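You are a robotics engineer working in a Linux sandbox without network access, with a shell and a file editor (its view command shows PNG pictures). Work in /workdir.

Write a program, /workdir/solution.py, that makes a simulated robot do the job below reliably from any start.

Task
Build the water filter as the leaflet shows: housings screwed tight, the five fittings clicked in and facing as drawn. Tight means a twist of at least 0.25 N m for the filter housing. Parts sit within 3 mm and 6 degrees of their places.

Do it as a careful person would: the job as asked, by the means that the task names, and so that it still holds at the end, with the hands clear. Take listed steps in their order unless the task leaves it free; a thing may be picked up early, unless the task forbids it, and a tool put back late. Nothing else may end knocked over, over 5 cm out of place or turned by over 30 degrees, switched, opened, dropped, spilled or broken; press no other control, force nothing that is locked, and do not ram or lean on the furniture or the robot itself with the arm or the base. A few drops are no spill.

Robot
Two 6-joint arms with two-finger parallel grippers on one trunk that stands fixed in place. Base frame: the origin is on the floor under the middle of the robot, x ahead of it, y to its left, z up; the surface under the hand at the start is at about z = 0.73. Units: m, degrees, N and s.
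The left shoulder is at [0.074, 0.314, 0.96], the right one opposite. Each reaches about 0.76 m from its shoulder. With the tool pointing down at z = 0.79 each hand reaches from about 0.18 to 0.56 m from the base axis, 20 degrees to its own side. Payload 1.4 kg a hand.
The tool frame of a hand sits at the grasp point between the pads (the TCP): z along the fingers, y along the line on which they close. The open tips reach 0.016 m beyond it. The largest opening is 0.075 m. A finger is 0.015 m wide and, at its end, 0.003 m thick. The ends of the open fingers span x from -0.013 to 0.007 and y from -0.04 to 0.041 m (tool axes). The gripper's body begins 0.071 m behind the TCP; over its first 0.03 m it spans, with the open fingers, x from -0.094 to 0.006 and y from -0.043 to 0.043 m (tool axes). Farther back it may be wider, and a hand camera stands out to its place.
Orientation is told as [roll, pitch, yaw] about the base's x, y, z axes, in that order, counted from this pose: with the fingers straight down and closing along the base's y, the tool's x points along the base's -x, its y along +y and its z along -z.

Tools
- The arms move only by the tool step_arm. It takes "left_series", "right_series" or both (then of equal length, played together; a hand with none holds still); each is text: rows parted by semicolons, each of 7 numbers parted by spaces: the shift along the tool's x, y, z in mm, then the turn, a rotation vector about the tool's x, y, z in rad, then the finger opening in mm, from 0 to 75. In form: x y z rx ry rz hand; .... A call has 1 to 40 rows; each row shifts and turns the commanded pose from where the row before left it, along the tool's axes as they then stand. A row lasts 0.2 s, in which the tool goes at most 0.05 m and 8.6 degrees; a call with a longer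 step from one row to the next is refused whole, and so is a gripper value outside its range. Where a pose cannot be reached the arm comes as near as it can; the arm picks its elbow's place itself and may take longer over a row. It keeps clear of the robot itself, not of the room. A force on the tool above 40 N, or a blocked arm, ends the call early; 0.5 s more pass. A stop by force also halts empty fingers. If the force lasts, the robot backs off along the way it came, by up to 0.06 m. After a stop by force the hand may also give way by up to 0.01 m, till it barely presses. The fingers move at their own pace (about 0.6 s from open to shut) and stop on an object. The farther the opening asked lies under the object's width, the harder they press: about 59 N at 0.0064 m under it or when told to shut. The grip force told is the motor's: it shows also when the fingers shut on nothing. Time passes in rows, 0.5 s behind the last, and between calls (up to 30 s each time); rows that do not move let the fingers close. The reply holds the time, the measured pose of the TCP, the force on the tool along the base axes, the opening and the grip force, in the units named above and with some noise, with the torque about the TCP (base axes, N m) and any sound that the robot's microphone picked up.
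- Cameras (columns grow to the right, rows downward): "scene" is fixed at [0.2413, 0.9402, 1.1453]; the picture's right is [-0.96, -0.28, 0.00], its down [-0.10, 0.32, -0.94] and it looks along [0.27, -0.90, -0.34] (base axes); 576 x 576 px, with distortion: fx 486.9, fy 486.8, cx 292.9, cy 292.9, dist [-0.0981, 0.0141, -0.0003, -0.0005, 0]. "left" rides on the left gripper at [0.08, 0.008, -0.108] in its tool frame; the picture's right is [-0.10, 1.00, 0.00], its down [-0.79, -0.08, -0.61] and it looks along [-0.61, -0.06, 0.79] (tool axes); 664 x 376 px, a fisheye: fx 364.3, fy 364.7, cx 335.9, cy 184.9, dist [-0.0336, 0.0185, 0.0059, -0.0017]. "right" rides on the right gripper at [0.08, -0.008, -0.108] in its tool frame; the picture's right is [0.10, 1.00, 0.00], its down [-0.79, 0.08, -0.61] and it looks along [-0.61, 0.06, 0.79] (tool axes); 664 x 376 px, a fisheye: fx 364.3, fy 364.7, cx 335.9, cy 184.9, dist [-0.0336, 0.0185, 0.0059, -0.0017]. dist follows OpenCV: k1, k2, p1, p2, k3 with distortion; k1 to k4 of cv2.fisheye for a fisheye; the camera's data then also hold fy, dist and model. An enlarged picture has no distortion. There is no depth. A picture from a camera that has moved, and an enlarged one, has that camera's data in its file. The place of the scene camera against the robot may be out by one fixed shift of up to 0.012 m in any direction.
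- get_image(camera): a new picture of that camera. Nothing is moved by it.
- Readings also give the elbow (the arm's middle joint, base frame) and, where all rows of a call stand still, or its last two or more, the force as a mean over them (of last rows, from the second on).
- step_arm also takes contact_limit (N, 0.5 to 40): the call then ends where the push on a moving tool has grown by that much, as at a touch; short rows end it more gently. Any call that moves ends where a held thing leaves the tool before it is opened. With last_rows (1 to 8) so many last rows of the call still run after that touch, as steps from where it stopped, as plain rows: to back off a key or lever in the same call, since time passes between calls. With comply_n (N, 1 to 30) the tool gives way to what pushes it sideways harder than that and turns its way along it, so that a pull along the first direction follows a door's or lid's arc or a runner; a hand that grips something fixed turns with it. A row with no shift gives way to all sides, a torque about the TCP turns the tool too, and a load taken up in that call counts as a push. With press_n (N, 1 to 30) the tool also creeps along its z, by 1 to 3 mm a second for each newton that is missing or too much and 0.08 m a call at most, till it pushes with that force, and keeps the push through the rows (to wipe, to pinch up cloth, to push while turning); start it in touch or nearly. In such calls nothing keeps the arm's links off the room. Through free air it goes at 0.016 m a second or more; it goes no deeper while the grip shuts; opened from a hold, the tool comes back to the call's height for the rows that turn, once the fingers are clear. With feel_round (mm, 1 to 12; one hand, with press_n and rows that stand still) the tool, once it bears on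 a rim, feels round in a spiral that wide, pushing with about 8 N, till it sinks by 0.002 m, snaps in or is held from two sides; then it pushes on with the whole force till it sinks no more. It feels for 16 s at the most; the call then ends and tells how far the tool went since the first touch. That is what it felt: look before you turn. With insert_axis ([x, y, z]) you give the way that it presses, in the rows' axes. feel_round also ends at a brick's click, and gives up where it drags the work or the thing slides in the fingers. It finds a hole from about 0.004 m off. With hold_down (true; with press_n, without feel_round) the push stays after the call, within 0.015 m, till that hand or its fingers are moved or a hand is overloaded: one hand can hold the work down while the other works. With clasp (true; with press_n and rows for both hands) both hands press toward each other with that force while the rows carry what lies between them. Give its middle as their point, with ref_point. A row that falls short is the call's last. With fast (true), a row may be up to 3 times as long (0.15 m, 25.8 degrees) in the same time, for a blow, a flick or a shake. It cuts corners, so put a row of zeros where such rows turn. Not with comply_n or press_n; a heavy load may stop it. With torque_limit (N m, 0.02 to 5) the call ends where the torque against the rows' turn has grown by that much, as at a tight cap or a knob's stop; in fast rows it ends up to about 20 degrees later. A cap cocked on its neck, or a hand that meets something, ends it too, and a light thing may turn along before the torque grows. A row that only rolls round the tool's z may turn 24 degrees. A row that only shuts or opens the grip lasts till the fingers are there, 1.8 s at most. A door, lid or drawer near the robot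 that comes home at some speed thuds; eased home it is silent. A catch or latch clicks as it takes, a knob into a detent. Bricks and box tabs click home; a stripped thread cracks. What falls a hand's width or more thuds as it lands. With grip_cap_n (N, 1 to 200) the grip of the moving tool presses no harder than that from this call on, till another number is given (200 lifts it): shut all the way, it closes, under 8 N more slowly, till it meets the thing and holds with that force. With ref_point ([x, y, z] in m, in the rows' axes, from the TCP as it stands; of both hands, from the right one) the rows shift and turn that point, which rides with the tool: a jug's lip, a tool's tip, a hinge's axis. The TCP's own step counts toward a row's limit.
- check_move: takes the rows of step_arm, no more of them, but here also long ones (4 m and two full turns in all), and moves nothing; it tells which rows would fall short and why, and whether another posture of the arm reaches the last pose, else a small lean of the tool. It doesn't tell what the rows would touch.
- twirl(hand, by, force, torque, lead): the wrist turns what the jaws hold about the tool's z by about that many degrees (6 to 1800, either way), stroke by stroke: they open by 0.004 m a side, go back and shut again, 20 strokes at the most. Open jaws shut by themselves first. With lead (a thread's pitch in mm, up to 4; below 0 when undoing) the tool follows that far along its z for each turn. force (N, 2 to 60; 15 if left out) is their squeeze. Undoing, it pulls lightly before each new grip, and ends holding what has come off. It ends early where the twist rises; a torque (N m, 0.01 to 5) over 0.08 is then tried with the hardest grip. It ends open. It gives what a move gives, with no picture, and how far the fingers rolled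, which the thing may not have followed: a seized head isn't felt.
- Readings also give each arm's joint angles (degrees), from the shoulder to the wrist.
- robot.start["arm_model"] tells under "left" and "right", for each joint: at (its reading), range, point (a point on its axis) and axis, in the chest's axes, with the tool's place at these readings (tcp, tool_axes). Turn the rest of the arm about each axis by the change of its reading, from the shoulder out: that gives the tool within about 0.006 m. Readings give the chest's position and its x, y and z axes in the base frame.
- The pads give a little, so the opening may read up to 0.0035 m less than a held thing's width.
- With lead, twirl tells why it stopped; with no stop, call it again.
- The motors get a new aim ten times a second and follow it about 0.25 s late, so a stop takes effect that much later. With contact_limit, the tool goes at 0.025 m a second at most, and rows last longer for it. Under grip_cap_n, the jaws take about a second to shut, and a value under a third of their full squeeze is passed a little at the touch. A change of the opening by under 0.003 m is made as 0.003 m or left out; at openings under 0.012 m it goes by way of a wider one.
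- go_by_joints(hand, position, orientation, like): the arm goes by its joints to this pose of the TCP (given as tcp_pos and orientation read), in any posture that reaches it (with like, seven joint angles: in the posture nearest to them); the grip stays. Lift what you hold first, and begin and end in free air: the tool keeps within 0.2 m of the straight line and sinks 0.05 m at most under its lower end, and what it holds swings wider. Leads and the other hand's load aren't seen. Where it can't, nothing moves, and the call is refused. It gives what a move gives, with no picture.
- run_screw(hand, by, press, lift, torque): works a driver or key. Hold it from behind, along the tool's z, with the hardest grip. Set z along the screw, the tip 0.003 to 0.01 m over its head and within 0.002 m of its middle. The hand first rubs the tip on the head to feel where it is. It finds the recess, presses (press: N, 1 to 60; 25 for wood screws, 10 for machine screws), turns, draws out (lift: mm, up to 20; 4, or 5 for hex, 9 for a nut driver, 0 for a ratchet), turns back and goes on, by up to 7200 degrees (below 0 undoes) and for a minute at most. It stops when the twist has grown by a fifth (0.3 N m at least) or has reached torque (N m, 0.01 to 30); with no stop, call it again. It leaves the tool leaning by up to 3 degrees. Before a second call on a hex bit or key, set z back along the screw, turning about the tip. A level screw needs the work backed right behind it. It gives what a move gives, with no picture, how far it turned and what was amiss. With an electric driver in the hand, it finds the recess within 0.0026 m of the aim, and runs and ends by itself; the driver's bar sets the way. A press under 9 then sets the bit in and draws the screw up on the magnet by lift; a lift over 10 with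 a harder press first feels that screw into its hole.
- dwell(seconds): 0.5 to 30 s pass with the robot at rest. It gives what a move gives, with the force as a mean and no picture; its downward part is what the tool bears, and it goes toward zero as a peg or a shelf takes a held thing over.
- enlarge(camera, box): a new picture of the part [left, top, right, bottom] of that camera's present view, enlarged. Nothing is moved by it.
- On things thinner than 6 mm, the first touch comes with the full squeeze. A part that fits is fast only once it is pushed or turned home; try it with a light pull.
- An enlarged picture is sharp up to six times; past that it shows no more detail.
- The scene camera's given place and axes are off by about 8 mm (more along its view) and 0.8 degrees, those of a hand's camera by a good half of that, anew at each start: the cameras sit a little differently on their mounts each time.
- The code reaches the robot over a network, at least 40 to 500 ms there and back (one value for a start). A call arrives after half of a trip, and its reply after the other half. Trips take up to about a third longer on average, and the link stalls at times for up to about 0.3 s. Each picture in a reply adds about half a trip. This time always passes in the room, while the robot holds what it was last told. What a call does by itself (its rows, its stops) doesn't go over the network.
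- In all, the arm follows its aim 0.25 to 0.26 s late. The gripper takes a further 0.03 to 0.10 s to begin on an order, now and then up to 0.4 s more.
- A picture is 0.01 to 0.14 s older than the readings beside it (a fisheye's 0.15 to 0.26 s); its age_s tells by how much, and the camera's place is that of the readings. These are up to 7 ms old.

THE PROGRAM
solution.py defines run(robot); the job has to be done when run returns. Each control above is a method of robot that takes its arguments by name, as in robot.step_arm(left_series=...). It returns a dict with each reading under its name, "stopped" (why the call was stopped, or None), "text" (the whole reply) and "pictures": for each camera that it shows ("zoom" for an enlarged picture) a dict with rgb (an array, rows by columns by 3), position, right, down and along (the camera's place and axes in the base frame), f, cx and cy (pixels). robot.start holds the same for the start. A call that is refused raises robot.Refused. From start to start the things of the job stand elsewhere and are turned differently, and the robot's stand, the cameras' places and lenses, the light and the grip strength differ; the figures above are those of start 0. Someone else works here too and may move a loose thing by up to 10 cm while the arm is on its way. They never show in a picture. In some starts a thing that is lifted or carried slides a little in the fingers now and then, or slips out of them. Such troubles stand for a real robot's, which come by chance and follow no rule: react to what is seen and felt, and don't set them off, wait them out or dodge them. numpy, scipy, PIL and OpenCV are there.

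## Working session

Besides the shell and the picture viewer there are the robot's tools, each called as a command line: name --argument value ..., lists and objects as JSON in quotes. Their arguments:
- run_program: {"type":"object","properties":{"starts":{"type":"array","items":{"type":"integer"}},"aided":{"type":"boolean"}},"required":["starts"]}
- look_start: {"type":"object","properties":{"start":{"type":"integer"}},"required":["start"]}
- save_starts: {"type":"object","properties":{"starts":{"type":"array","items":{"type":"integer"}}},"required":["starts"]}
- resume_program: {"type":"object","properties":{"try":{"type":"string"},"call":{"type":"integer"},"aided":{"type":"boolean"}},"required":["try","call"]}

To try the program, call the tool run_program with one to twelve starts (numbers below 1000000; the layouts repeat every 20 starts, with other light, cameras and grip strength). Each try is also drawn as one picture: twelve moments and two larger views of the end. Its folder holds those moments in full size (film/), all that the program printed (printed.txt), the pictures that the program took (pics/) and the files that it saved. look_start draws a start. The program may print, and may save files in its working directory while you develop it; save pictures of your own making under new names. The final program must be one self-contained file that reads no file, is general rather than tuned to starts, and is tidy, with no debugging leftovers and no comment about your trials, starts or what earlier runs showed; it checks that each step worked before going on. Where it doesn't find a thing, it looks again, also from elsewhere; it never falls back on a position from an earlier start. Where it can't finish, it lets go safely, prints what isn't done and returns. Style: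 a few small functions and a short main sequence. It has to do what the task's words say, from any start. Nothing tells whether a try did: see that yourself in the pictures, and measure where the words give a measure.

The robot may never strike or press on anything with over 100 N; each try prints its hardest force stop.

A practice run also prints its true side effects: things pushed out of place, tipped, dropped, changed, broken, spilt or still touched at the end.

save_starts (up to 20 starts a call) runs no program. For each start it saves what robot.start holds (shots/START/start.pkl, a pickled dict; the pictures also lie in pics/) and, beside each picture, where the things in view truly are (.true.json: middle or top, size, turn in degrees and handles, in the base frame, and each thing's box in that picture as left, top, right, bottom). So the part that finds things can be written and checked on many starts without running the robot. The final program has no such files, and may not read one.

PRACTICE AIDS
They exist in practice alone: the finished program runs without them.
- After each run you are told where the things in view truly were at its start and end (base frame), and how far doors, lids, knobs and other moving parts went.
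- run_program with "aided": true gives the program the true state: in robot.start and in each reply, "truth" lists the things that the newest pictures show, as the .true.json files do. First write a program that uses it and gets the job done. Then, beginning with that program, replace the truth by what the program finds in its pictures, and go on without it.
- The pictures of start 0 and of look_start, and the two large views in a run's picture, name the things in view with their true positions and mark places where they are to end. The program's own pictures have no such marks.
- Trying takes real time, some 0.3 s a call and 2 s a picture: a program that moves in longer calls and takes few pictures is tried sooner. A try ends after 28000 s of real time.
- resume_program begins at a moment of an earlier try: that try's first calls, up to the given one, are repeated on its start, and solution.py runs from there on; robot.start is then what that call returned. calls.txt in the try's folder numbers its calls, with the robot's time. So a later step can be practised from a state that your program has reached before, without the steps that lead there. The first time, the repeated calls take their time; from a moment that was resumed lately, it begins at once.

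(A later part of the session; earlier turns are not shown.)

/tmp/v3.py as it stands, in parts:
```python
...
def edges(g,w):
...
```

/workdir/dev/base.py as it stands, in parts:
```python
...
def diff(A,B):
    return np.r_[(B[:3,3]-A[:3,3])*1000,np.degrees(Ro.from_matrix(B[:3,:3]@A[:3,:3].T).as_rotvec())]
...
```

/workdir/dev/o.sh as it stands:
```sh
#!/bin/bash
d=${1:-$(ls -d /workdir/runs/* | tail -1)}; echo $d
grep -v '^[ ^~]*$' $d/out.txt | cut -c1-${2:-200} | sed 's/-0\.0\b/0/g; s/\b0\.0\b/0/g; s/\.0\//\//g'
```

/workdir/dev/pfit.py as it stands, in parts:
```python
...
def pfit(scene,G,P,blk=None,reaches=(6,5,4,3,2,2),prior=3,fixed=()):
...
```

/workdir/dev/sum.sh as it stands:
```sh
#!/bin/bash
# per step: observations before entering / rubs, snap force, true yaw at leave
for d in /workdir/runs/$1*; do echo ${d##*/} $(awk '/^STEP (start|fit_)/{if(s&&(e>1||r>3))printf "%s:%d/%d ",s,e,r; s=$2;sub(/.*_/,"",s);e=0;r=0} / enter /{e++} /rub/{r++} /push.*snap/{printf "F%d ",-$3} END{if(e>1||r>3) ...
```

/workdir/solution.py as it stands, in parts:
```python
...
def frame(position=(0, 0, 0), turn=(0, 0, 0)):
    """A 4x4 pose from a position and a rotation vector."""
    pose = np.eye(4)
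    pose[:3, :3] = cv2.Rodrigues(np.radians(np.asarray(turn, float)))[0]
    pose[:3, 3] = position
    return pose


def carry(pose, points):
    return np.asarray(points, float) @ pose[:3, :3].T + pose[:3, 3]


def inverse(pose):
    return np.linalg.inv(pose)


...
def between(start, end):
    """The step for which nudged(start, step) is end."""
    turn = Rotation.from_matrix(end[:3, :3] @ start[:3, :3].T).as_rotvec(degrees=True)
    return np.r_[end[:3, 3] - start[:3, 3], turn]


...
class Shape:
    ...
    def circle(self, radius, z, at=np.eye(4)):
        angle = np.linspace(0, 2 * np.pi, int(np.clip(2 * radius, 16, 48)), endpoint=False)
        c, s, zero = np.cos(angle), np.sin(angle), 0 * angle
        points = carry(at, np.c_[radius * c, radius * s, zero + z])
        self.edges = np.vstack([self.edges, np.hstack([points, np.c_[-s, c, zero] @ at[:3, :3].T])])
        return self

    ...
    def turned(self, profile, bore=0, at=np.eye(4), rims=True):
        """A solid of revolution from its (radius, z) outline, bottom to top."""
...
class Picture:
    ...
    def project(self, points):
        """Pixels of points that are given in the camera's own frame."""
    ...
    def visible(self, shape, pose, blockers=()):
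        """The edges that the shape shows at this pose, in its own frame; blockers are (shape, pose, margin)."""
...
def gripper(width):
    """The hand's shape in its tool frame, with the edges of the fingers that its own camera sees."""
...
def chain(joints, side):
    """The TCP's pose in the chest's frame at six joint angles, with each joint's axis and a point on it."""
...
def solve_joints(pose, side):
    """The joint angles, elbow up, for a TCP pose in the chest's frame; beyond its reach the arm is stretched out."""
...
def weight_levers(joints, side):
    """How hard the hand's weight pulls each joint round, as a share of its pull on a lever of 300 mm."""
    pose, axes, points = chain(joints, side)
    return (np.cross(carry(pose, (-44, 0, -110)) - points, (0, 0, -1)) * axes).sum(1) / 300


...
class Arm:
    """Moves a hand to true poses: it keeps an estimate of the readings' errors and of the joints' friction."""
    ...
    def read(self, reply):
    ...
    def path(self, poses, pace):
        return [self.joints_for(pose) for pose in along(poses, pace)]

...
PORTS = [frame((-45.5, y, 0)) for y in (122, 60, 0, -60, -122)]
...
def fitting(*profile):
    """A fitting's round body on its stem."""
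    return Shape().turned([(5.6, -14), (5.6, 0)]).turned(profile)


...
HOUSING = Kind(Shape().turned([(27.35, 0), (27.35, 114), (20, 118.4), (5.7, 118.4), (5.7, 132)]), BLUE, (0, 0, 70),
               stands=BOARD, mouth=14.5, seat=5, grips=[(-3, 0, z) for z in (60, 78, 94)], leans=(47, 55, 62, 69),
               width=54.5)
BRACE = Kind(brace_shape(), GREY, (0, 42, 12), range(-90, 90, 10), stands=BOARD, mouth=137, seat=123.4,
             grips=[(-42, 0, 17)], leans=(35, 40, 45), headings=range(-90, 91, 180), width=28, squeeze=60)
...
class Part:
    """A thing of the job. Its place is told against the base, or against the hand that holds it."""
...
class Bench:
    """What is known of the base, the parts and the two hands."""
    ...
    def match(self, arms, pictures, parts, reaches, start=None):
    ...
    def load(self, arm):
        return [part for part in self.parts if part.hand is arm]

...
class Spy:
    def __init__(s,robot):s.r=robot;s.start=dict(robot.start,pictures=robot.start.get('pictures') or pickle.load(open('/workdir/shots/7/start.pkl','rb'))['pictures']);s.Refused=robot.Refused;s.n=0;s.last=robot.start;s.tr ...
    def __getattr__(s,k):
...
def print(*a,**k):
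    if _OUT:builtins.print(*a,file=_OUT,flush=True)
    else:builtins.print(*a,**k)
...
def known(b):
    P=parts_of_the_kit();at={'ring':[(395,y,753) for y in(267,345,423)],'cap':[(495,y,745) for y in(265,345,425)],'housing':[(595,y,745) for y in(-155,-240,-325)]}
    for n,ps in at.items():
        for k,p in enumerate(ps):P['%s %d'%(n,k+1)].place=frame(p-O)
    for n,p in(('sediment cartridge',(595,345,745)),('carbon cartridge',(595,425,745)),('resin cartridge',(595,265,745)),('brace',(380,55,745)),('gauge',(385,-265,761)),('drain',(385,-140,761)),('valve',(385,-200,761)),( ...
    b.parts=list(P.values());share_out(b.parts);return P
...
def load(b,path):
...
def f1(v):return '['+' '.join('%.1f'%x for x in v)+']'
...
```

```bash
cd /workdir && dev/sum.sh 041 && for s in 15 18; do dev/o.sh runs/041_start$s 190 | sed -n '/STEP start_fitting_elbow/,$p'; done
```

```text
041_start1 F24 F28 F24 END t0 cpu129
VIEW tap -10 no free way for the right hand
  # 177 stopped in row 11 (right hand): the arm was blocked; the commanded pos {'stops so far': 1, 'stopped in row 11 (right hand)
041_start15 F24 F28 F34 END t0 cpu125
  # 147 stopped in row 13 (left hand): the arm was blocked; the commanded pose {'stops so far': 1, 'stopped in row 13 (left hand)'
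  # 168 stopped in row 12 (left hand): the arm was blocked; the commanded pose {'heard': 'snap', 'stops so far': 2, 'stopped in ro
  # 203 stopped in row 12 (left hand): the arm was blocked; the commanded pose {'stops so far': 3, 'stopped in row 12 (left hand)'
041_start17 F24 F24 F24 END t0 cpu132
VIEW tap -10 no free way for the right hand
  # 176 stopped in row 11 (right hand): the arm was blocked; the commanded pos {'stops so far': 1, 'stopped in row 11 (right hand)
041_start18 F24 F24 F24 END t0 cpu129
VIEW tap -10 no free way for the right hand
  # 165 stopped in row 12 (left hand): the arm was blocked; the commanded pose {'stops so far': 1, 'stopped in row 12 (left hand)'
041_start5 F24 F24 F32 END t0 cpu128
VIEW tap -10 no free way for the right hand
  # 163 stopped in row 12 (left hand): the arm was blocked; the commanded pose {'stops so far': 1, 'stopped in row 12 (left hand)'
041_start9 F24 F24 F32 END t0 cpu130
  # 170 stopped in row 12 (left hand): the arm was blocked; the commanded pose {'stops so far': 1, 'stopped in row 12 (left hand)'
STEP start_fitting_elbow call 65 t159 cpu109
HOLD elbow right z 22 lean 42 head 77 spin -17 mark -47.7
 68 seize b0.93 [0.1 0.6 -2.4] elbow 0.66 d[0.3 0.3 0.4] at[-147.0 -385.4 -14.6 -0.2 0 -2.3] T-148,-375,-5/-90/0 w40.0
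 75 take b0.85 [-0.3 1.0 -0.7] elbow 0.73 d[-4.1 -0.1 1.0] at[-144.6 -382.4 27.8 1.7 -1.0 -2.9] T-146,-376,36/-90/1 w18.8
  eye [-203.1 191.3 71.0]
 79 bring b0.96 [2.2 -3.5 0.3] [-1.1 -0.2 -0.5] elbow 0.75 d[0.6 -0.1 -1.3] at[-44.9 119.5 43.0 -1.0 -0.3 -16.8] T-42,129,51/-104/2 w18.8
 82 enter b0.96 [-0.1 -0.5 -0.9] [-0.1 0 0.1] elbow 0.71 d[0.2 -0.2 0.1] at[-46.7 121.3 18.8 -0.3 -0.5 -17.3] T-44,131,27/-105/1 w18.8
    rub 85 [-1.0 -1.0 -11.0 -0.3 0.2 0]
    push 89 -4 [-0.2 0 -1.0 -0.1 -0.1 0] 
 93 leave b1.00 [1.5 -0.7 0.5] elbow 0.61 d[-0.1 0.1 -1.3] at[-45.6 122.1 1.2 0.3 -0.2 -17.9] T-44,132,10/-104/0 w33.8
STEP click_in_elbow call 94 t223 cpu113
HOLD elbow left z 24 lean 45 head -0 spin 0 mark -1.1
 97 seize b0.97 [-1.0 -0.9 -0.3] elbow 0.79 d[0.2 -0.1 0.1] at[-45.4 122.0 1.4 0 -0.6 -15.3] T-44,132,10/-104/0 w59.0
    ~ 102 turn_square 0 [-0.1 0.5 0.6] M -0.06 w38.0
    push 105 -10 [1.0 2.1 -0.1 0.2 0 0.3] 
    push 107 -24 [0.7 1.3 -0.5 0.1 -0.1 0.2] 
  # 108  {'heard': 'snap'}
    push 109 -28 [0.5 1.7 -1.4 0 -0.1 0.3] snap
 113 leave b0.96 [-0.7 -1.6 -0.7] elbow 0.77 d[0 -0.1 -0.4] at[-45.5 121.9 -0.4 0.1 -0.4 0.3] T-46,132,9/-89/0 w53.0
STEP start_fitting_tap call 114 t268 cpu114
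HOLD tap left z 42 lean 57 head -30 spin 0 mark -8.0
 116 seize b1.00 [-0.5 -0.5 1.1] tap 0.79 d[1.2 -0.2 -0.6] at[-52.2 -229.8 -14.4 1.5 -0.4 1.7]  w30.0
 125 take b1.00 [0.1 -0.4 0.1] tap 0.72 d[-1.6 -0.5 1.8] at[-54.3 -225.4 11.6 -0.2 -0.6 3.5]  w10.8
  eye [-148.0 -319.1 75.6]
 129 bring b0.97 [-1.6 -1.5 -0.5] [-0.3 0.2 -0.5] tap 0.64 d[0.7 0 -1.8] at[-46.8 -118.7 35.4 1.1 2.8 -1.8]  w10.8
 132 enter b0.97 [1.1 1.2 -0.2] [0.2 0 0.1] tap 0.66 d[0.4 0.1 -0.6] at[-47.6 -116.4 16.3 1.8 1.0 -3.1]  w10.8
    rub 136 [0.2 -0.6 -2.8 0.1 0.1 0.2]
    push 139 -4 [0.1 -1.0 3.1 0 0 0.1] 
STEP click_in_tap call 140 t324 cpu120
    push 142 -10 [-0.2 -1.3 0.2 0 0 0.1] 
    push 144 -24 [0.2 -1.1 -0.3 -0.1 -0.2 0.3] 
    push 146 -28 [0.9 0.2 -0.3 -0.2 -0.2 0.1] 
  # 147 stopped in row 13 (left hand): the arm was blocked; the commanded pose {'stops so far': 1, 'stopped in row 13 (left hand)': 'the arm was blocked; the commanded pose is now the measur
  # 148  {'stops so far': 1}
  # 149  {'stops so far': 1}
  # 150  {'stops so far': 1}
    push 150 -32 [0.4 -1.6 0.2 0.6 0.8 -0.2] 
  # 151  {'stops so far': 1}
  # 152  {'stops so far': 1}
  # 153  {'stops so far': 1}
  # 154  {'stops so far': 1}
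  # 155  {'stops so far': 1}
 156 leave b1.00 [-0.1 0.3 0.1] tap 0.63 d[0.1 0.1 -0.4] at[-45.4 -121.9 1.6 0.2 1.2 -0.6]  w23.8
HOLD tap left z 42 lean 57 head -30 spin 0 mark -6.3
  # 157  {'stops so far': 1}
  # 158  {'stops so far': 1}
  # 159  {'stops so far': 1}
  # 160  {'stops so far': 1}
 161 seize b1.00 [0 0.6 -0.8] tap 0.76 d[-0.1 -0.1 -2.2] at[-45.5 -122.0 -0.6 0.5 1.3 0.9]  w29.8
  # 162  {'stops so far': 1}
  # 163  {'stops so far': 1}
  # 164  {'stops so far': 1}
  # 165  {'stops so far': 1}
  # 166  {'stops so far': 1}
  # 167  {'stops so far': 1}
    ~ 167 turn_square -30 [0.1 -0.7 -0.7] M 0.04 w10.8
  # 168 stopped in row 12 (left hand): the arm was blocked; the commanded pose {'heard': 'snap', 'stops so far': 2, 'stopped in row 12 (left hand)': 'the arm was blocked; the commanded pose 
  # 169  {'stops so far': 2}
  # 170  {'stops so far': 2}
  # 171  {'stops so far': 2}
    push 171 -34 [-2.7 -0.5 -3.5 1.6 3.1 0.8] snap
  # 172  {'stops so far': 2}
  # 173  {'stops so far': 2}
  # 174  {'stops so far': 2}
  # 175  {'stops so far': 2}
  # 176  {'stops so far': 2}
 177 leave b0.99 [-1.4 8.4 0] tap 0.67 d[0.1 0.3 -1.3] at[-45.4 -121.7 -1.3 0 0.1 0.1]  w23.8
  # 178  {'stops so far': 2}
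  # 179  {'stops so far': 2}
  # 180  {'stops so far': 2}
 181 trial b0.99 [4.1 -1.8 0.3] w74.8
  # 182  {'stops so far': 2}
 183 trial b0.95 [-0.5 0.5 0.3] w74.8
  # 184  {'stops so far': 2}
 185 trial b0.94 [0.4 -0.3 0.3] w74.8
  # 186  {'stops so far': 2}
  # 187  {'stops so far': 2}
 188 trial b0.67 [-2.9 1.2 0] w74.4
  # 189  {'stops so far': 2}
 190 trial b0.83 [-0.2 6.2 -0.5] w74.4
  # 191  {'stops so far': 2}
 192 trial b0.67 [-0.6 3.7 0.6] w74.4
  # 193  {'stops so far': 2}
 194 trial b0.78 [1.1 3.2 0.9] w74.4
HOLD tap left z 42 lean 57 head -30 spin 0 mark -6.8
  # 195  {'stops so far': 2}
  # 196  {'stops so far': 2}
 197 seize b1.00 [-0.4 -0.1 -0.8] tap 0.77 d[0 -0.1 -0.4] at[-45.4 -121.8 -1.7 0.3 0.8 0.6]  w29.8
  # 198  {'stops so far': 2}
  # 199  {'stops so far': 2}
  # 200  {'stops so far': 2}
  # 201  {'stops so far': 2}
  # 202  {'stops so far': 2}
    ~ 202 turn_square -30 [0 -1.2 -0.4] M 0.18 w11.0
  # 203 stopped in row 12 (left hand): the arm was blocked; the commanded pose {'stops so far': 3, 'stopped in row 12 (left hand)': 'the arm was blocked; the commanded pose is now the measur
  # 204  {'stops so far': 3}
  # 205  {'stops so far': 3}
  # 206  {'stops so far': 3}
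    push 206 -34 [-2.9 1.2 -2.5 1.9 2.3 0.4] 
  # 207  {'stops so far': 3}
  # 208  {'stops so far': 3}
  # 209  {'stops so far': 3}
  # 210  {'stops so far': 3}
  # 211  {'stops so far': 3}
 212 leave b1.00 [-0.4 5.7 0] tap 0.79 d[0 0.1 -1.3] at[-45.5 -121.9 -1.3 -0.2 0.2 0]  w23.8
END t0 cpu125
STEP start_fitting_elbow call 62 t160 cpu112
HOLD elbow right z 22 lean 42 head 77 spin -17 mark -49.4
 65 seize b0.73 [0.4 -0.5 0.3] elbow 0.59 d[-0.2 1.7 0.6] at[-146.9 -383.3 -14.7 0 0 -1.0] T-148,-375,-5/-90/0 w40.0
 72 take b0.86 [-0.4 1.3 -0.3] elbow 0.72 d[-1.2 0 -0.1] at[-141.5 -384.0 28.8 1.2 -1.5 -0.5] T-144,-377,38/-91/1 w18.6
  eye [-202.4 192.5 65.2]
 76 bring b0.91 [-0.3 -0.3 0.5] [-0.5 -0.5 -0.8] elbow 0.66 d[1.6 0 -2.4] at[-49.4 117.7 37.3 -0.8 0.2 -17.3] T-46,127,46/-107/2 w18.6
 79 enter b0.90 [0.6 -0.4 -0.7] [0 0 0] elbow 0.75 d[0.5 0.1 -0.8] at[-48.5 118.3 15.6 -1.9 0.1 -17.0] T-46,128,24/-107/2 w18.6
    rub 86 [0.1 -1.0 -4.0 -0.2 -0.2 0]
    push 89 -4 [0.2 0.3 0.5 -0.2 0 0.1] 
 93 leave b0.98 [-1.7 1.3 0.2] elbow 0.54 d[-0.1 0.1 -0.9] at[-45.6 122.1 1.6 -0.1 -0.2 -15.3] T-42,131,10/-106/0 w33.6
STEP click_in_elbow call 94 t239 cpu118
HOLD elbow left z 24 lean 45 head -0 spin 0 mark -1.3
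 97 seize b0.92 [-0.4 -0.1 -0.3] elbow 0.80 d[0.2 0.3 -0.2] at[-45.4 122.4 1.3 0.1 -0.9 -14.8] T-42,131,10/-106/0 w59.0
    ~ 101 turn_square 0 [0.1 0.6 0] M -0.02 w38.0
    push 103 -10 [0.4 1.5 -0.3 0.3 0.3 0] 
  # 104  {'heard': 'snap'}
    push 105 -24 [-0.4 0.7 -1.8 0.1 0.2 -0.2] snap
 109 leave b0.94 [-0.4 -0.4 -0.1] elbow 0.78 d[0 0.1 0] at[-45.5 122.1 0 0 -0.7 -0.3] T-46,132,9/-92/0 w53.0
STEP start_fitting_tap call 110 t277 cpu119
HOLD tap right z 42 lean 57 head -0 spin 0 mark -6.5
 113 seize b0.97 [1.1 -0.3 1.6] tap 0.66 d[0.9 1.0 0] at[-51.4 -229.0 -14.9 1.2 -0.5 -1.2]  w29.6
 120 take b0.93 [0.7 0.9 0.9] tap 0.75 d[-2.0 0.7 1.9] at[-48.5 -227.8 27.8 1.0 -2.1 -0.5]  w10.8
  eye [-67.9 72.2 151.9]
 124 bring b0.99 [0 1.0 0.1] [0.4 1.0 0.3] tap 0.65 d[1.0 -1.2 -2.9] at[-53.8 -125.7 31.1 -2.3 3.8 2.3]  w10.8
 127 enter b0.98 [-0.5 0.7 -0.1] [0 0.2 0.3] tap 0.63 d[-0.1 0 0.4] at[-45.3 -122.8 20.4 -0.8 0.1 4.3]  w10.8
    rub 130 [0.3 0.2 -3.9 0.3 0.1 0.2]
    push 133 -4 [0.5 0.8 2.1 0.3 0.1 0.3] 
STEP click_in_tap call 134 t334 cpu125
    push 136 -10 [0.2 0.9 1.6 0.4 -0.3 0.1] 
  # 137  {'heard': 'snap'}
    push 138 -24 [0 0.3 -1.7 -0.2 -0.2 0.4] snap
 142 leave b0.99 [1.0 -1.6 -0.2] tap 0.72 d[0.1 0.1 -0.9] at[-45.4 -121.9 -0.9 -0.1 -0.1 -1.5]  w23.8
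 145 trial b0.99 [0.9 0.3 0] w75.0
 147 trial b0.94 [-0.8 -1.2 0.4] w75.0
 149 trial b0.83 [0.1 0.3 -0.2] w75.0
VIEW tap -10 no free way for the right hand
 152 trial b0.86 [-1.8 1.0 -0.6] w74.8
 154 trial b0.86 [-1.0 1.3 -0.5] w74.8
 156 trial b0.95 [0.1 0.4 0] w74.8
HOLD tap left z 42 lean 57 head -30 spin 0 mark -6.6
 159 seize b1.00 [-1.2 -1.1 -0.4] tap 0.77 d[-0.1 -0.3 -0.5] at[-45.6 -122.1 -1.4 0.7 0.2 -1.4]  w30.4
    ~ 164 turn_square -30 [-0.1 -0.7 0] M -0.14 w11.0
  # 165 stopped in row 12 (left hand): the arm was blocked; the commanded pose {'stops so far': 1, 'stopped in row 12 (left hand)': 'the arm was blocked; the commanded pose is now the measur
  # 166  {'stops so far': 1}
  # 167  {'stops so far': 1}
  # 168  {'stops so far': 1}
    push 168 -34 [-5.7 -2.8 -1.5 1.9 1.4 -1.5] 
  # 169  {'stops so far': 1}
  # 170  {'stops so far': 1}
  # 171  {'stops so far': 1}
  # 172  {'stops so far': 1}
  # 173  {'stops so far': 1}
 174 leave b1.00 [1.7 8.7 0.4] tap 0.66 d[-0.2 -0.2 -1.3] at[-45.7 -122.2 -1.3 -1.5 1.1 0]  w23.8
END t0 cpu129
```

```bash
cd /workdir && export OMP_NUM_THREADS=1 && cat > dev/blk.py <<'E'
import sys,pickle,glob,numpy as np
sys.path.insert(0,'/workdir')
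import solution as S
for d in sorted(glob.glob('runs/04[01]_*'))+sorted(glob.glob('runs/039_*')):
    try:L=pickle.load(open(d+'/log.pkl','rb'))
    except Exception as e:continue
    for i,e in enumerate(L):
        if e['call']!='step_arm':continue
        for h in('left','right'):
            s=e['args'].get(h+'_series')
            if not s:continue
            R=np.array([r.split() for r in s.split(';')],float)
            P=np.eye(4);D=[];A=[]
            for r in R:
                P=P@S.frame(r[:3],np.degrees(r[3:6]));v=S.between(np.eye(4),P);D.append(np.linalg.norm(v[:3]));A.append(np.linalg.norm(v[3:]))
            if max(D)>120 and D[-1]<25 and len(R)<25:
                r=e['r']
                if max(D)>170 or r.get('stopped'):print(d[5:],e['n'],h[0],len(R),'D',' '.join('%.0f'%x for x in D),'A %.0f'%max(A),(r.get('stopped') or '')[11:18],r.get('heard',''),'dt %.1f'%(r['clock']-L[i-1]['r']['clock']))
E
python3 dev/blk.py | cut -c1-170 | tail -70
```

```text
041_start1 109 l 14 D 39 77 115 152 188 188 166 143 120 97 72 48 24 1 A 36  snap dt 3.6
041_start1 142 r 15 D 20 40 78 115 151 187 187 164 142 120 97 73 50 26 2 A 36  snap dt 3.9
041_start1 177 r 19 D 31 63 90 117 144 170 196 221 245 269 269 239 209 176 144 110 76 41 7 A 53 row 11   dt 3.0
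041_start15 108 l 15 D 20 40 80 119 156 193 193 170 147 123 100 75 50 25 3 A 37  snap dt 3.6
041_start15 143 l 19 D 24 49 72 96 119 142 164 187 208 230 230 202 176 147 119 90 61 31 2 A 40   dt 4.4
041_start15 145 l 19 D 28 56 84 111 137 164 190 215 239 264 264 233 203 170 138 104 70 35 2 A 48   dt 4.5
041_start15 147 l 19 D 32 64 95 127 156 187 215 244 270 298 298 263 230 193 157 118 80 40 3 A 55 row 13   dt 3.0
041_start15 168 l 22 D 37 75 108 141 173 205 234 265 292 321 321 285 250 224 198 173 146 119 92 63 35 8 A 59 row 12  snap dt 2.9
041_start15 203 l 21 D 36 73 106 139 170 202 232 262 289 318 318 282 247 209 171 143 116 90 61 33 6 A 58 row 12   dt 2.9
041_start17 141 r 14 D 39 76 113 148 183 183 161 140 117 95 71 49 25 2 A 35  snap dt 3.5
041_start17 176 r 19 D 24 49 76 102 128 154 179 204 228 252 252 222 192 160 128 95 62 29 8 A 50 row 11   dt 2.8
041_start18 137 r 14 D 37 72 107 141 174 174 153 132 111 90 68 46 24 2 A 34  snap dt 3.6
041_start18 165 l 21 D 36 71 103 136 167 198 227 257 284 312 312 277 243 205 167 141 114 88 60 32 7 A 57 row 12   dt 3.1
041_start5 132 r 16 D 40 60 80 100 120 159 197 197 173 149 124 100 75 50 24 2 A 37   dt 4.1
041_start5 134 r 19 D 23 46 70 93 116 139 162 184 206 227 227 200 173 145 116 87 58 28 2 A 43   dt 4.7
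041_start5 136 r 19 D 26 53 80 106 132 158 183 209 233 257 257 226 196 164 133 100 67 33 2 A 49  snap dt 4.7
041_start5 163 l 21 D 37 73 106 140 171 203 233 263 291 319 319 283 248 210 172 144 117 90 62 33 6 A 58 row 12   dt 3.1
041_start9 57 r 18 D 21 41 62 83 103 124 144 164 202 202 178 154 129 104 78 52 25 3 A 34  snap dt 4.4
041_start9 137 r 14 D 38 75 111 147 182 182 160 138 115 93 70 47 24 1 A 34   dt 3.6
041_start9 139 r 19 D 22 43 64 86 107 128 149 170 190 210 210 184 159 133 107 81 54 27 3 A 40   dt 4.6
041_start9 141 r 19 D 25 49 74 98 122 146 169 192 215 237 237 209 181 151 122 92 62 31 2 A 46  snap dt 4.5
041_start9 170 l 22 D 37 74 107 140 172 204 234 264 292 320 320 284 249 224 198 173 145 118 91 62 33 6 A 59 row 12   dt 3.0
039_start15 730 l 14 D 36 72 106 140 173 173 152 132 110 89 67 45 23 3 A 31   dt 3.4
039_start15 732 l 17 D 21 42 63 83 103 123 162 199 199 176 152 128 103 78 52 26 2 A 36  snap dt 4.0
039_start18 687 l 14 D 36 72 107 141 175 175 154 133 111 90 68 45 23 1 A 32   dt 3.5
039_start18 689 l 18 D 21 43 63 84 104 125 144 164 202 202 178 154 129 105 79 53 27 1 A 37   dt 4.3
039_start18 691 l 19 D 24 48 72 96 118 141 163 186 207 228 228 201 175 147 119 89 60 30 1 A 43  snap dt 4.5
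039_start18 728 r 14 D 39 77 114 150 185 185 163 141 119 96 72 49 24 1 A 32  snap dt 3.6
039_start19 697 l 14 D 36 72 107 140 173 173 153 132 111 89 67 45 23 2 A 32   dt 3.5
039_start19 700 l 17 D 22 43 64 84 104 124 163 200 200 177 153 129 104 79 53 27 2 A 37  snap dt 4.1
039_start19 851 r 14 D 37 72 106 138 171 171 150 130 109 89 67 46 24 3 A 32   dt 3.5
039_start19 853 r 15 D 22 43 83 122 160 196 196 173 150 127 103 78 53 28 4 A 37   dt 3.7
039_start19 855 r 19 D 24 48 71 94 116 138 159 180 201 221 221 195 170 143 116 88 60 31 2 A 43  snap dt 4.5
039_start4 840 r 14 D 38 75 112 147 181 181 160 138 116 93 70 47 24 2 A 35   dt 3.4
039_start4 842 r 19 D 22 44 65 87 108 129 149 170 189 209 209 184 160 134 108 81 55 27 1 A 41  snap dt 4.4
```

```bash
cd /workdir && export OMP_NUM_THREADS=1 && cat > dev/blk2.py <<'E'
import sys,pickle,glob,numpy as np
sys.path.insert(0,'/workdir')
import solution as S
for d in sorted(glob.glob('runs/04[01]_*'))+sorted(glob.glob('runs/039_*')):
    try:L=pickle.load(open(d+'/log.pkl','rb'))
    except Exception as e:continue
    for i,e in enumerate(L):
        if e['call']!='step_arm':continue
        for h in('left','right'):
            s=e['args'].get(h+'_series')
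            if not s:continue
            R=np.array([r.split() for r in s.split(';')],float)
            P=np.eye(4);D=[];PP=[]
            for r in R:
                P=P@S.frame(r[:3],np.degrees(r[3:6]));v=S.between(np.eye(4),P);D.append(np.linalg.norm(v[:3]));PP.append(P)
            if max(D)>205 and D[-1]<25 and len(R)<25:
                r=e['r'];side=1 if h=='left' else -1
                q=np.delete(L[i-1]['r'][h+'_joint angles'],2);P0=S.chain(q,side)[0];q1=S.solve_joints(P0@PP[int(np.argmax(D))],side)
                print(d[5:],e['n'],h[0],S.f1(q),S.f1(q1-q),(r.get('stopped') or '')[11:18],r.get('heard',''),r[h+'_ft_force'] if r.get('stopped') else '')
E
python3 dev/blk2.py | cut -c1-170; python3 - <<'E'
import pickle
L=pickle.load(open('/workdir/runs/041_start15/log.pkl','rb'))
for e in L[145:148]:print(e['n'],{k:v for k,v in e['r'].items() if not k.startswith(('right','chest','truth'))})
E
dev/sum.sh 040; grep -h "HOLD tap" runs/040*/out.txt runs/039*/out.txt
```

```text
041_start1 177 r [35.6 33.9 118.5 -23.3 119.3 21.3] [-0.5 12.6 7.3 32.7 -7.8 1.4] row 11   [-4.5, -2.8, 8.8]
041_start15 143 l [44.9 41.3 105.1 -24.3 104.4 7.7] [-0.4 9.0 6.9 24.4 -2.7 -0.1]   
041_start15 145 l [44.9 41.3 105.3 -24.6 104.5 7.8] [-0.5 10.4 7.9 29.1 -3.2 -0.4]   
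041_start15 147 l [44.5 41.2 105.5 -24.9 104.2 7.6] [0.1 12.1 8.7 33.6 -3.0 -0.4] row 13   [-3.7, 3.7, 9.4]
041_start15 168 l [43.9 41.3 106.1 -26.6 101.2 5.4] [0.5 13.9 8.7 36.4 -2.9 1.3] row 12  snap [-12.2, 9.2, 12.1]
041_start15 203 l [45.0 42.9 103.4 -24.5 103.7 7.7] [-0.0 14.2 8.1 35.8 -3.4 1.1] row 12   [-5.2, 4.4, 8.6]
041_start17 176 r [37.5 33.4 120.1 -27.2 123.8 21.9] [-0.8 9.9 8.1 31.4 -7.8 -0.4] row 11   [-3.4, -1.5, 9.0]
041_start18 165 l [44.1 40.5 106.1 -26.0 100.3 10.5] [-0.4 13.3 8.6 35.0 -3.2 -1.3] row 12   [-9.8, 9.9, 11.9]
041_start5 134 r [35.6 33.0 123.6 -31.0 114.9 18.7] [0.1 9.3 6.7 26.8 -6.1 -0.5]   
041_start5 136 r [35.6 33.0 123.5 -30.8 114.9 18.8] [-0.0 10.6 7.8 30.3 -7.0 -0.7]  snap 
041_start5 163 l [42.8 43.6 103.0 -22.8 100.7 10.2] [1.9 13.9 8.4 35.9 -5.5 0.9] row 12   [-10.4, 11.4, 10.5]
041_start9 139 r [37.1 31.1 124.4 -30.0 118.7 29.5] [0.9 8.8 6.0 24.0 -9.7 -0.2]   
041_start9 141 r [37.1 31.2 124.3 -29.7 118.8 29.6] [1.1 10.2 6.9 26.9 -11.3 -0.2]  snap 
041_start9 170 l [42.6 45.0 100.3 -19.2 101.9 9.5] [1.2 14.0 8.8 35.7 -4.9 1.4] row 12   [-7.4, 5.8, 8.6]
039_start18 691 l [26.0 34.3 113.2 -11.9 73.0 -15.2] [0.3 10.5 7.2 24.6 4.5 0.2]  snap 
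039_start19 855 r [37.5 29.2 114.4 -7.0 117.1 27.3] [-0.1 10.4 7.5 23.6 -10.2 0.0]  snap 
039_start4 842 r [36.0 33.5 112.8 -7.8 117.9 26.1] [-0.2 9.0 6.9 23.9 -8.3 -0.6]  snap 
146 {'stopped': None, 'clock': 340.0, 'left_tcp_pos': [0.4815, -0.0653, 0.8246], 'left_orientation': [1.7, -59.3, -29.9], 'left_ft_force': [-1.5, 1.4, -1.1], 'left_moment': [-0.03, -0.02, 0.02], 'left_width': 0.0108, 'left_finger_force': 53.9, 'left_joint angles': [44.5, 41.2, 0.0, 105.5, -24.9, 104.2, 7.6], 'left_elbow': [0.1979, 0.1639, 1.159], "left joints allow a turn about the tool's z of": [120.0, -110.0]}
147 {'stopped': 'stopped in row 13 (left hand): the arm was blocked; the commanded pose is now the measured one', 'clock': 343.0, 'left_tcp_pos': [0.4782, -0.0662, 0.8226], 'left_orientation': [1.0, -60.1, -29.7], 'left_ft_force': [-3.7, 3.7, 9.4], 'left_moment': [0.32, 0.37, 0.05], 'left_width': 0.0108, 'left_finger_force': 53.7, 'left_joint angles': [44.8, 41.3, 0.0, 106.9, -27.3, 104.0, 7.7], 'left_elbow': [0.1979, 0.1629, 1.1578], "left joints allow a turn about the tool's z of": [130.0, -110.0], 'stops so far': 1, 'stopped in row 13 (left hand)': 'the arm was blocked; the commanded pose is now the measured one'}
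148 {'stopped': None, 'clock': 344.4, 'left_tcp_pos': [0.4792, -0.0669, 0.8234], 'left_orientation': [1.4, -59.3, -30.1], 'left_ft_force': [-0.7, 2.2, 1.7], 'left_moment': [0.03, -0.03, 0.0], 'left_width': 0.0108, 'left_finger_force': 54.3, 'left_joint angles': [44.8, 41.3, 0.0, 105.8, -25.3, 104.0, 7.6], 'left_elbow': [0.1979, 0.1629, 1.1578], "left joints allow a turn about the tool's z of": [120.0, -110.0], 'stops so far': 1}
040_start1
Traceback (most recent call last):
040_start15 F24 F24 elbow:5/22 F36 tap:2/6
  # 238 stopped in row 12 (left hand): the arm was blocked; the commanded pose  []
  # 242 stopped in row 12 (left hand): the arm was blocked; the commanded pose snap []
Traceback (most recent call last):
040_start17 F24 F24 elbow:7/45 F32 FINAL tap (np.float64(0.791638255786511), '[-45.1 -122.1 -1.0 -0.0 -0.9 3.0]')
FINAL tap (np.float64(0.791638255786511), '[-45.1 -122.1 -1.0 -0.0 -0.9 3.0]')
040_start18 F32 elbow:7/48 F28
Trying again: the elbow does not go in.
Trying again: the elbow is not where it was.
GAVE UP not found: elbow
Traceback (most recent call last):
TypeError: 'NoneType' object is not subscriptable
040_start2 F24 F24 F32 FINAL tap (np.float64(0.7974131531201792), '[-44.6 -122.8 -0.9 -0.2 -0.2 -0.8]')
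FINAL tap (np.float64(0.7974131531201792), '[-44.6 -122.8 -0.9 -0.2 -0.2 -0.8]')
040_start3 F28 F24 elbow:4/14 F32 FINAL tap (np.float64(0.7769032480237018), '[-43.7 -123.9 -1.3 -0.5 -0.4 -1.7]')
FINAL tap (np.float64(0.7769032480237018), '[-43.7 -123.9 -1.3 -0.5 -0.4 -1.7]')
040_start5 F24 F24 F24 tap:2/4 FINAL tap (np.float64(0.7335988078812266), '[-44.6 -122.5 -1.5 0.2 0.4 -14.5]')
FINAL tap (np.float64(0.7335988078812266), '[-44.6 -122.5 -1.5 0.2 0.4 -14.5]')
040_start9 F24 F24 F32 FINAL tap (np.float64(0.777279369384918), '[-45.2 -123.4 -1.2 -0.2 -0.1 -7.5]')
FINAL tap (np.float64(0.777279369384918), '[-45.2 -123.4 -1.2 -0.2 -0.1 -7.5]')
HOLD tap left z 42 lean 57 head -30 spin 0 mark -8.1
HOLD tap right z 42 lean 57 head -0 spin 0 mark -6.1
HOLD tap right z 42 lean 57 head -0 spin 0 mark -6.3
HOLD tap right z 42 lean 57 head -0 spin 0 mark -7.2
HOLD tap right z 42 lean 57 head -0 spin 0 mark -6.6
HOLD tap right z 42 lean 57 head -0 spin 0 mark -5.6
HOLD tap right z 42 lean 57 head -0 spin 0 mark -7.2
HOLD tap right z 46 lean 45 head -0 spin 0 mark -4.9
HOLD tap right z 46 lean 45 head -0 spin 0 mark -4.8
HOLD tap right z 46 lean 45 head -0 spin 0 mark -4.7
HOLD tap right z 46 lean 45 head -0 spin 0 mark -5.0
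HOLD tap right z 46 lean 45 head -0 spin 0 mark -4.2
HOLD tap right z 46 lean 45 head -0 spin 0 mark -3.9
```

```bash
cd /workdir && export OMP_NUM_THREADS=1 && cat > dev/blk3.py <<'E'
import sys,pickle,glob,re,numpy as np
sys.path.insert(0,'/workdir')
import solution as S
out=[]
for d in sorted(glob.glob('runs/04[01]_*'))+sorted(glob.glob('runs/039_*')):
    try:L=pickle.load(open(d+'/log.pkl','rb'));OB=pickle.load(open(d+'/obs.pkl','rb'))
    except Exception as e:continue
    txt=open(d+'/out.txt').read().split('\n');name=None
    for l in txt:
        if l.startswith('STEP'):name=l.split()[1].split('_')[-1]
        m=re.match(r'\s+push (\d+) (-\d+) .*snap',l)
        if m:
            n,F=int(m[1]),-int(m[2]);e=[e for e in L if e['n']<=n and e['r'].get('heard')=='snap'][-1];h='left' if 'left_series' in e['args'] else 'right';side=1 if h=='left' else -1
            o=[o for o in OB if o['after']['n']<e['n']][-1];a=o['after']['arms'][0 if h=='left' else 1]
            q=np.delete(L[e['n']-2]['r'][h+'_joint angles'],2);er=a['errors'].reshape(4,6);qt=q+er[1]+er[3]+er[2]*S.weight_levers(q,side)
            def J(q,pt):
                P,ax,ps=S.chain(q,side);p=S.carry(P,pt);return np.c_[np.cross(p-ps,0*ax+ax)*-1/1000,ax],P
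            Pt=S.chain(qt,side)[0];pt=S.inverse(Pt)[:3,:3]@np.array([0,0,-42 if name=='tap' else -24.])
            Jt,_=J(qt,pt);Jn,Pn=J(q,pt);f=Pn[:3,:3]@Pt[:3,:3].T@np.array([0,0,-F]);w=np.linalg.solve(Jt,Jn@np.r_[f,0,0,0])
            out.append((name,F,d[5:],h[0],S.f1(qt-q),S.f1(w[:3]),np.round(w[3:],2)))
for o in sorted(out,key=lambda o:o[:2]):print(*o)
E
python3 dev/blk3.py
```

```text
elbow 24 041_start17 l [-0.3 1.1 -0.7 3.0 -2.0 -1.7] [1.2 -0.2 -23.7] [ 0.01  0.29 -0.01]
elbow 24 041_start18 l [-0.2 0.7 -0.3 3.2 0.0 -2.7] [1.2 -1.3 -23.8] [0.18 0.29 0.06]
elbow 24 041_start5 l [-0.1 0.6 0.5 -2.3 0.8 -2.6] [-0.8 -0.7 -24.1] [ 0.05 -0.21 -0.01]
elbow 24 041_start9 l [-0.0 0.6 0.2 -4.3 -1.9 -2.4] [-1.4 0.7 -24.0] [-0.2  -0.35 -0.14]
elbow 28 041_start1 l [-0.2 0.9 -0.8 4.3 -1.2 -1.8] [1.9 -1.0 -27.6] [0.14 0.47 0.05]
elbow 28 041_start15 l [0.2 0.2 -0.2 1.8 1.3 2.2] [0.6 -0.1 -27.9] [0.09 0.16 0.08]
gauge 24 041_start1 l [-0.2 1.0 -0.9 4.3 -1.0 -1.9] [1.2 0.1 -23.7] [ 0.06  0.36 -0.25]
gauge 24 041_start15 l [-0.2 0.3 -0.2 1.7 1.3 2.3] [1.2 -0.1 -23.9] [ 0.06  0.16 -0.03]
gauge 24 041_start17 l [-0.3 1.1 -0.7 2.9 -1.9 -1.8] [0.8 0.5 -23.8] [-0.02  0.27 -0.21]
gauge 24 041_start18 l [-0.2 0.9 -0.5 3.2 0.0 -2.7] [0.5 -0.4 -23.8] [ 0.08  0.21 -0.16]
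gauge 24 041_start5 l [-0.2 0.8 0.5 -2.4 0.8 -2.6] [-1.8 -0.7 -24.1] [ 0.02 -0.28  0.15]
gauge 24 041_start9 r [-0.7 0.9 0.4 1.6 0.9 -7.2] [-1.5 1.5 -24.0] [-0.21 -0.07  0.03]
tap 24 041_start1 r [0.4 0.7 0.2 -2.3 1.1 1.3] [-0.9 -0.8 -24.0] [ 0.11 -0.17  0.06]
tap 24 041_start17 r [0.0 0.2 0.3 -0.2 -1.2 0.3] [0.2 -0.4 -24.1] [ 0.07 -0.    0.05]
tap 24 041_start18 r [0.1 0.3 -0.0 0.4 -2.7 -0.3] [0.7 -0.5 -24.0] [0.11 0.06 0.1 ]
tap 32 041_start5 r [0.0 0.2 0.3 -0.9 1.0 -0.6] [-0.6 0.4 -32.1] [-0.04 -0.1  -0.02]
tap 32 041_start9 r [-0.3 0.6 0.5 1.8 0.5 -7.3] [0.6 4.6 -31.9] [-0.54  0.15 -0.16]
tap 34 041_start15 l [-0.0 0.3 -0.2 1.7 1.3 2.2] [0.8 -0.1 -33.9] [0.12 0.15 0.1 ]
```

```bash
cd /workdir && ls runs/041_start18/ | head -50 && cat dev/crop.py dev/pfit.py dev/sub.py && python3 dev/crop.py 2 0 0 1328 752 0.55 runs/041_start18/v015[246]_* runs/041_start18/v0142* 
```

```text
calls.txt
film
film.png
log.pkl
obs.pkl
out.txt
pics
printed.txt
solution.py
state_click_in_elbow.pkl
state_click_in_gauge.pkl
state_click_in_tap.pkl
state_start_fitting_elbow.pkl
state_start_fitting_gauge.pkl
state_start_fitting_tap.pkl
v0006__look_round_l.jpg
v0008__look_round_l.jpg
v0010__look_round_l.jpg
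v0012__look_round_l.jpg
v0014__look_round_l.jpg
v0020__look_round_r.jpg
v0022__look_round_r.jpg
v0024__look_round_r.jpg
v0026__look_round_r.jpg
v0028__look_round_r.jpg
v0032_gauge_seize_l.jpg
v0038_gauge_take_l.jpg
v0042_gauge_bring_l.jpg
v0042_gauge_bring_r.jpg
v0045_gauge_enter_l.jpg
v0045_gauge_enter_r.jpg
v0061_gauge_leave_l.jpg
v0065_elbow_seize_r.jpg
v0072_elbow_take_r.jpg
v0076_elbow_bring_l.jpg
v0076_elbow_bring_r.jpg
v0079_elbow_enter_l.jpg
v0079_elbow_enter_r.jpg
v0093_elbow_leave_r.jpg
v0097_elbow_seize_l.jpg
v0109_elbow_leave_l.jpg
v0113_tap_seize_r.jpg
v0120_tap_take_r.jpg
v0124_tap_bring_l.jpg
v0124_tap_bring_r.jpg
v0127_tap_enter_l.jpg
v0127_tap_enter_r.jpg
v0142_tap_leave_r.jpg
v0145__trial_l.jpg
v0147__trial_l.jpg
import sys,cv2,numpy as np
# crop.py cols x0 y0 x1 y1 scale files
c=int(sys.argv[1]);x0,y0,x1,y1=map(int,sys.argv[2:6]);s=float(sys.argv[6]);ims=[]
for f in sys.argv[7:]:
    im=cv2.resize(cv2.imread(f)[y0:y1,x0:x1],None,fx=s,fy=s,interpolation=cv2.INTER_AREA if s<1 else cv2.INTER_CUBIC);cv2.putText(im,f[5:8]+f[f.rindex('/'):][:26],(2,12),0,.4,(255,0,255),1);ims.append(im)
while len(ims)%c:ims.append(0*ims[0])
cv2.imwrite('/tmp/m.png',np.vstack([np.hstack(ims[i:i+c]) for i in range(0,len(ims),c)]))
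# parametric shape fit: scene(g)->[(shape,pose)], pictures with poses, optional blockers per picture
def pfit(scene,G,P,blk=None,reaches=(6,5,4,3,2,2),prior=3,fixed=()):
    keys=[k for k in G if k not in fixed];g=np.array([G[k] for k in keys],float)+1e-3;g0=g.copy();n=len(g)
    def mk(g):return scene({**G,**dict(zip(keys,g))})
    def alledges(sc,eye):
        o=[]
        for s,p in sc:
            e=s.outline(carry(inverse(p),eye));o.append(np.c_[carry(p,e[:,:3]),e[:,3:]@p[:3,:3].T])
        return np.vstack(o)
    for reach in reaches:
        sc=mk(g);scs=[mk(g+d) for d in 1e-4*np.eye(n)];N=np.eye(n)/prior**2;b=-(g-g0)/prior**2
        for i,p in enumerate(P):
            eye=p.pose[:3,3];W=inverse(p.pose);E=alledges(sc,eye);idx=np.where(p.within(p.project(carry(W,E[:,:3]))))[0]
            for s,q,m in [(s,q,-.4) for s,q in sc]+(blk[i] if blk else []):idx=idx[~s.hides(carry(inverse(q),E[idx,:3]),carry(inverse(q),eye),m)]
            if not len(idx):continue
            px,nr=pixels_and_normals(p,E[idx],W);J=[]
            for s2 in scs:
                E2=alledges(s2,eye);J.append(((p.project(carry(W,E2[idx,:3]))-px)*nr).sum(1)/1e-4 if len(E2)==len(E) else 0*px[:,0])
            k=p.data['f']/364;J=np.array(J).T/k;m,c=nearest_edges(p,px,nr,reach*k);m/=k;wt=c/(1+(2.5*m/reach)**2);N+=J.T@(J*wt[:,None]);b+=J.T@(wt*m)
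        g=g+np.linalg.solve(N,b)
    return {**G,**{k:round(float(x),1) for k,x in zip(keys,g)}}
def sub(f,a,b):
    f='/workdir/'+f;s=open(f).read();assert s.count(a)==1,(f,a,s.count(a));open(f,'w').write(s.replace(a,b))
def cut(f,a,b,new):
    f='/workdir/'+f;s=open(f).read();i=s.index(a);j=s.index(b,i+1) if b else len(s);open(f,'w').write(s[:i]+new+s[j:])
```

View /tmp/m.png

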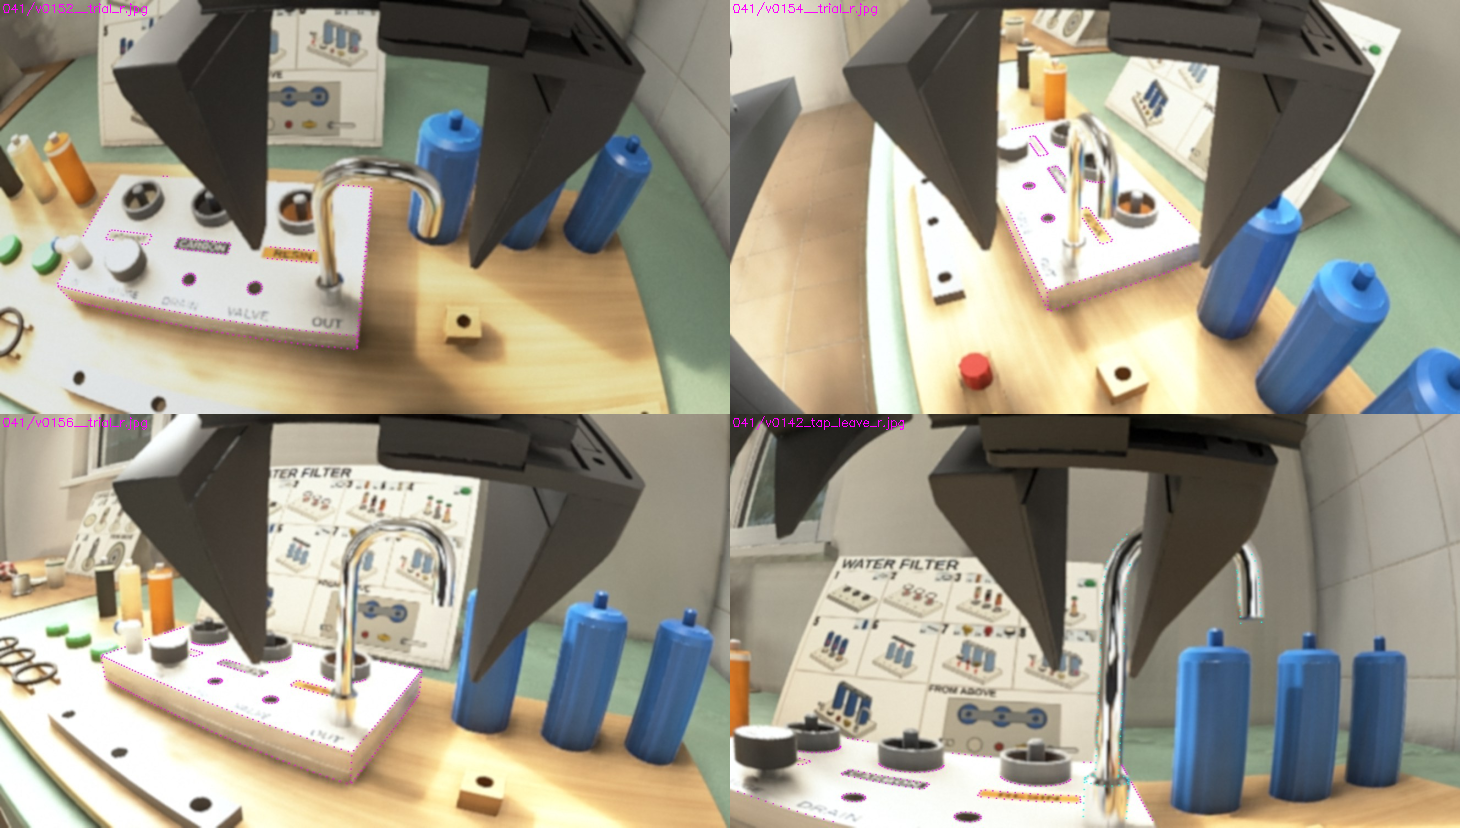

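```bash
cd /workdir && export OMP_NUM_THREADS=1 && cat > dev/ob.py <<'E'
import sys,pickle,glob,numpy as np,cv2
sys.path.insert(0,'/workdir')
import solution as S
from solution import *
ST=pickle.load(open('/workdir/shots/7/start.pkl','rb'))
class R0:
    start=ST;n=0
def arm_of(d):
    a=Arm(R0,d['name']);a.__dict__.update(d);return a
def pics_of(o,which='after'):
    out=[]
    for name,data,png in zip(o['arms'],o['data'],o['png']):
        a=arm_of(o[which]['arms'][0 if name=='left' else 1]);p=Picture(dict(data,rgb=cv2.imdecode(png,1)),a.pose@a.mount);p.blockers=[(gripper(round(a.width)),a.pose,2)];p.arm=a;out.append(p)
    return out
def bench_of(o,which='st'):
    b=Bench(R0);P=known(b)
    for a,d in zip(b.arms,o[which]['arms']):a.__dict__.update(d)
    b.parts=[]
    for n,d in o[which]['parts'].items():
        p=P.get(n) or Part(n,BRACE if n.endswith('b') else HOUSING);p.__dict__.update(d);P[n]=p;b.parts.append(p)
        if p.hand:p.hand=getattr(b,p.hand)
    for name,data,png in zip(o['arms'],o['data'],o['png']):
        a=getattr(b,name);a.picture=lambda a=a,data=data,png=png:Picture(dict(data,rgb=cv2.imdecode(png,1)),a.pose@a.mount)
    return b,P,[getattr(b,n) for n in o['arms']]
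def show(items,cols=3,size=260,half=90):
    ims=[]
    for p,sets,c,txt in items:
        u=p.project(carry(inverse(p.pose),c));k=size/2/half
        M=np.array([[-k,0,size/2+k*u[0]],[0,-k,size/2+k*u[1]]]);im=cv2.warpAffine(np.ascontiguousarray(p.data['rgb'][...,::-1]),M,(size,size),flags=cv2.INTER_CUBIC)
        for e,pose in sets:
            for v in p.project(carry(inverse(p.pose)@pose,e[:,:3])):cv2.circle(im,tuple(np.round((M@np.r_[v,1])*16).astype(int).tolist()),10,(255,0,255),-1,cv2.LINE_AA,4)
        cv2.putText(im,txt,(2,12),0,.4,(0,0,255),1);ims.append(im)
    while len(ims)%cols:ims.append(0*ims[0])
    cv2.imwrite('/tmp/m.png',np.vstack([np.hstack(ims[i:i+cols]) for i in range(0,len(ims),cols)]))
exec(open('/workdir/dev/pfit.py').read())
E
cat > dev/tapfit.py <<'E'
exec(open('/workdir/dev/ob.py').read())
def tap(g):
    s=fitting((g['rb'],0),(g['rb'],g['hb']));a=np.linspace(0,np.pi,9)
    pipe=np.array([(0,0,g['hb'])]+[(0,-g['R']*(1-np.cos(t)),g['z1']+g['H']*np.sin(t)) for t in a]+[(0,-2*g['R']-g['e'],g['z2'])])
    for st,w in zip(pipe,np.diff(pipe,axis=0)):
        s.turned([(g['r'],0),(g['r'],np.linalg.norm(w))],at=frame(st,(np.degrees(np.arctan2(-w[1],w[2])),0,0)),rims=False)
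    s.circle(g['r'],0,frame(pipe[-1]));s.edges=s.edges[s.edges[:,2]>-.1]
    return s
items=[]
for d in sorted(glob.glob('runs/041_*')):
    OB=pickle.load(open(d+'/obs.pkl','rb'));T=[o for o in OB if o['tag']=='trial' and o['arms']==['right']][-3:]
    P=[pics_of(o)[0] for o in T]
    G=dict(rb=9.6,hb=23.2,R=32,H=32,z1=105,z2=93,r=5,e=0,yaw=0,rx=0,ry=0)
    sc=lambda g:[(tap(g),frame(PORTS[4][:3,3],(g['rx'],g['ry'],g['yaw'])))]
    g=pfit(sc,G,P,[p.blockers for p in P],reaches=(10,8,6,5,4,3,2,2),fixed=('rx','ry'));print(d[5:],g)
    s,q=sc(g)[0]
    if len(items)<6:
        for p in P:items.append((p,[(p.visible(s,q,p.blockers),q)],carry(q,(0,-25,80)),d[9:]))
show(items,3,420,100)
E
python3 dev/tapfit.py
```

```text
041_start1 {'rb': 9.6, 'hb': 22.2, 'R': 31.0, 'H': 28.9, 'z1': 108.7, 'z2': 95.1, 'r': 4.6, 'e': 2.0, 'yaw': -2.4, 'rx': 0, 'ry': 0}
041_start15 {'rb': 7.2, 'hb': 23.6, 'R': 32.8, 'H': 34.3, 'z1': 102.9, 'z2': 92.8, 'r': 3.3, 'e': 0.4, 'yaw': 1.1, 'rx': 0, 'ry': 0}
041_start17 {'rb': 9.4, 'hb': 22.1, 'R': 32.2, 'H': 36.5, 'z1': 101.3, 'z2': 95.1, 'r': 4.8, 'e': -2.1, 'yaw': -0.3, 'rx': 0, 'ry': 0}
041_start18 {'rb': 9.4, 'hb': 22.0, 'R': 31.6, 'H': 30.2, 'z1': 106.3, 'z2': 93.8, 'r': 4.6, 'e': 0.1, 'yaw': -1.7, 'rx': 0, 'ry': 0}
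041_start5 {'rb': 9.3, 'hb': 22.1, 'R': 32.4, 'H': 35.1, 'z1': 101.2, 'z2': 95.0, 'r': 4.4, 'e': -2.3, 'yaw': 1.9, 'rx': 0, 'ry': 0}
041_start9 {'rb': 8.6, 'hb': 24.9, 'R': 31.8, 'H': 34.3, 'z1': 103.3, 'z2': 95.0, 'r': 5.5, 'e': -1.8, 'yaw': 1.4, 'rx': 0, 'ry': 0}
```

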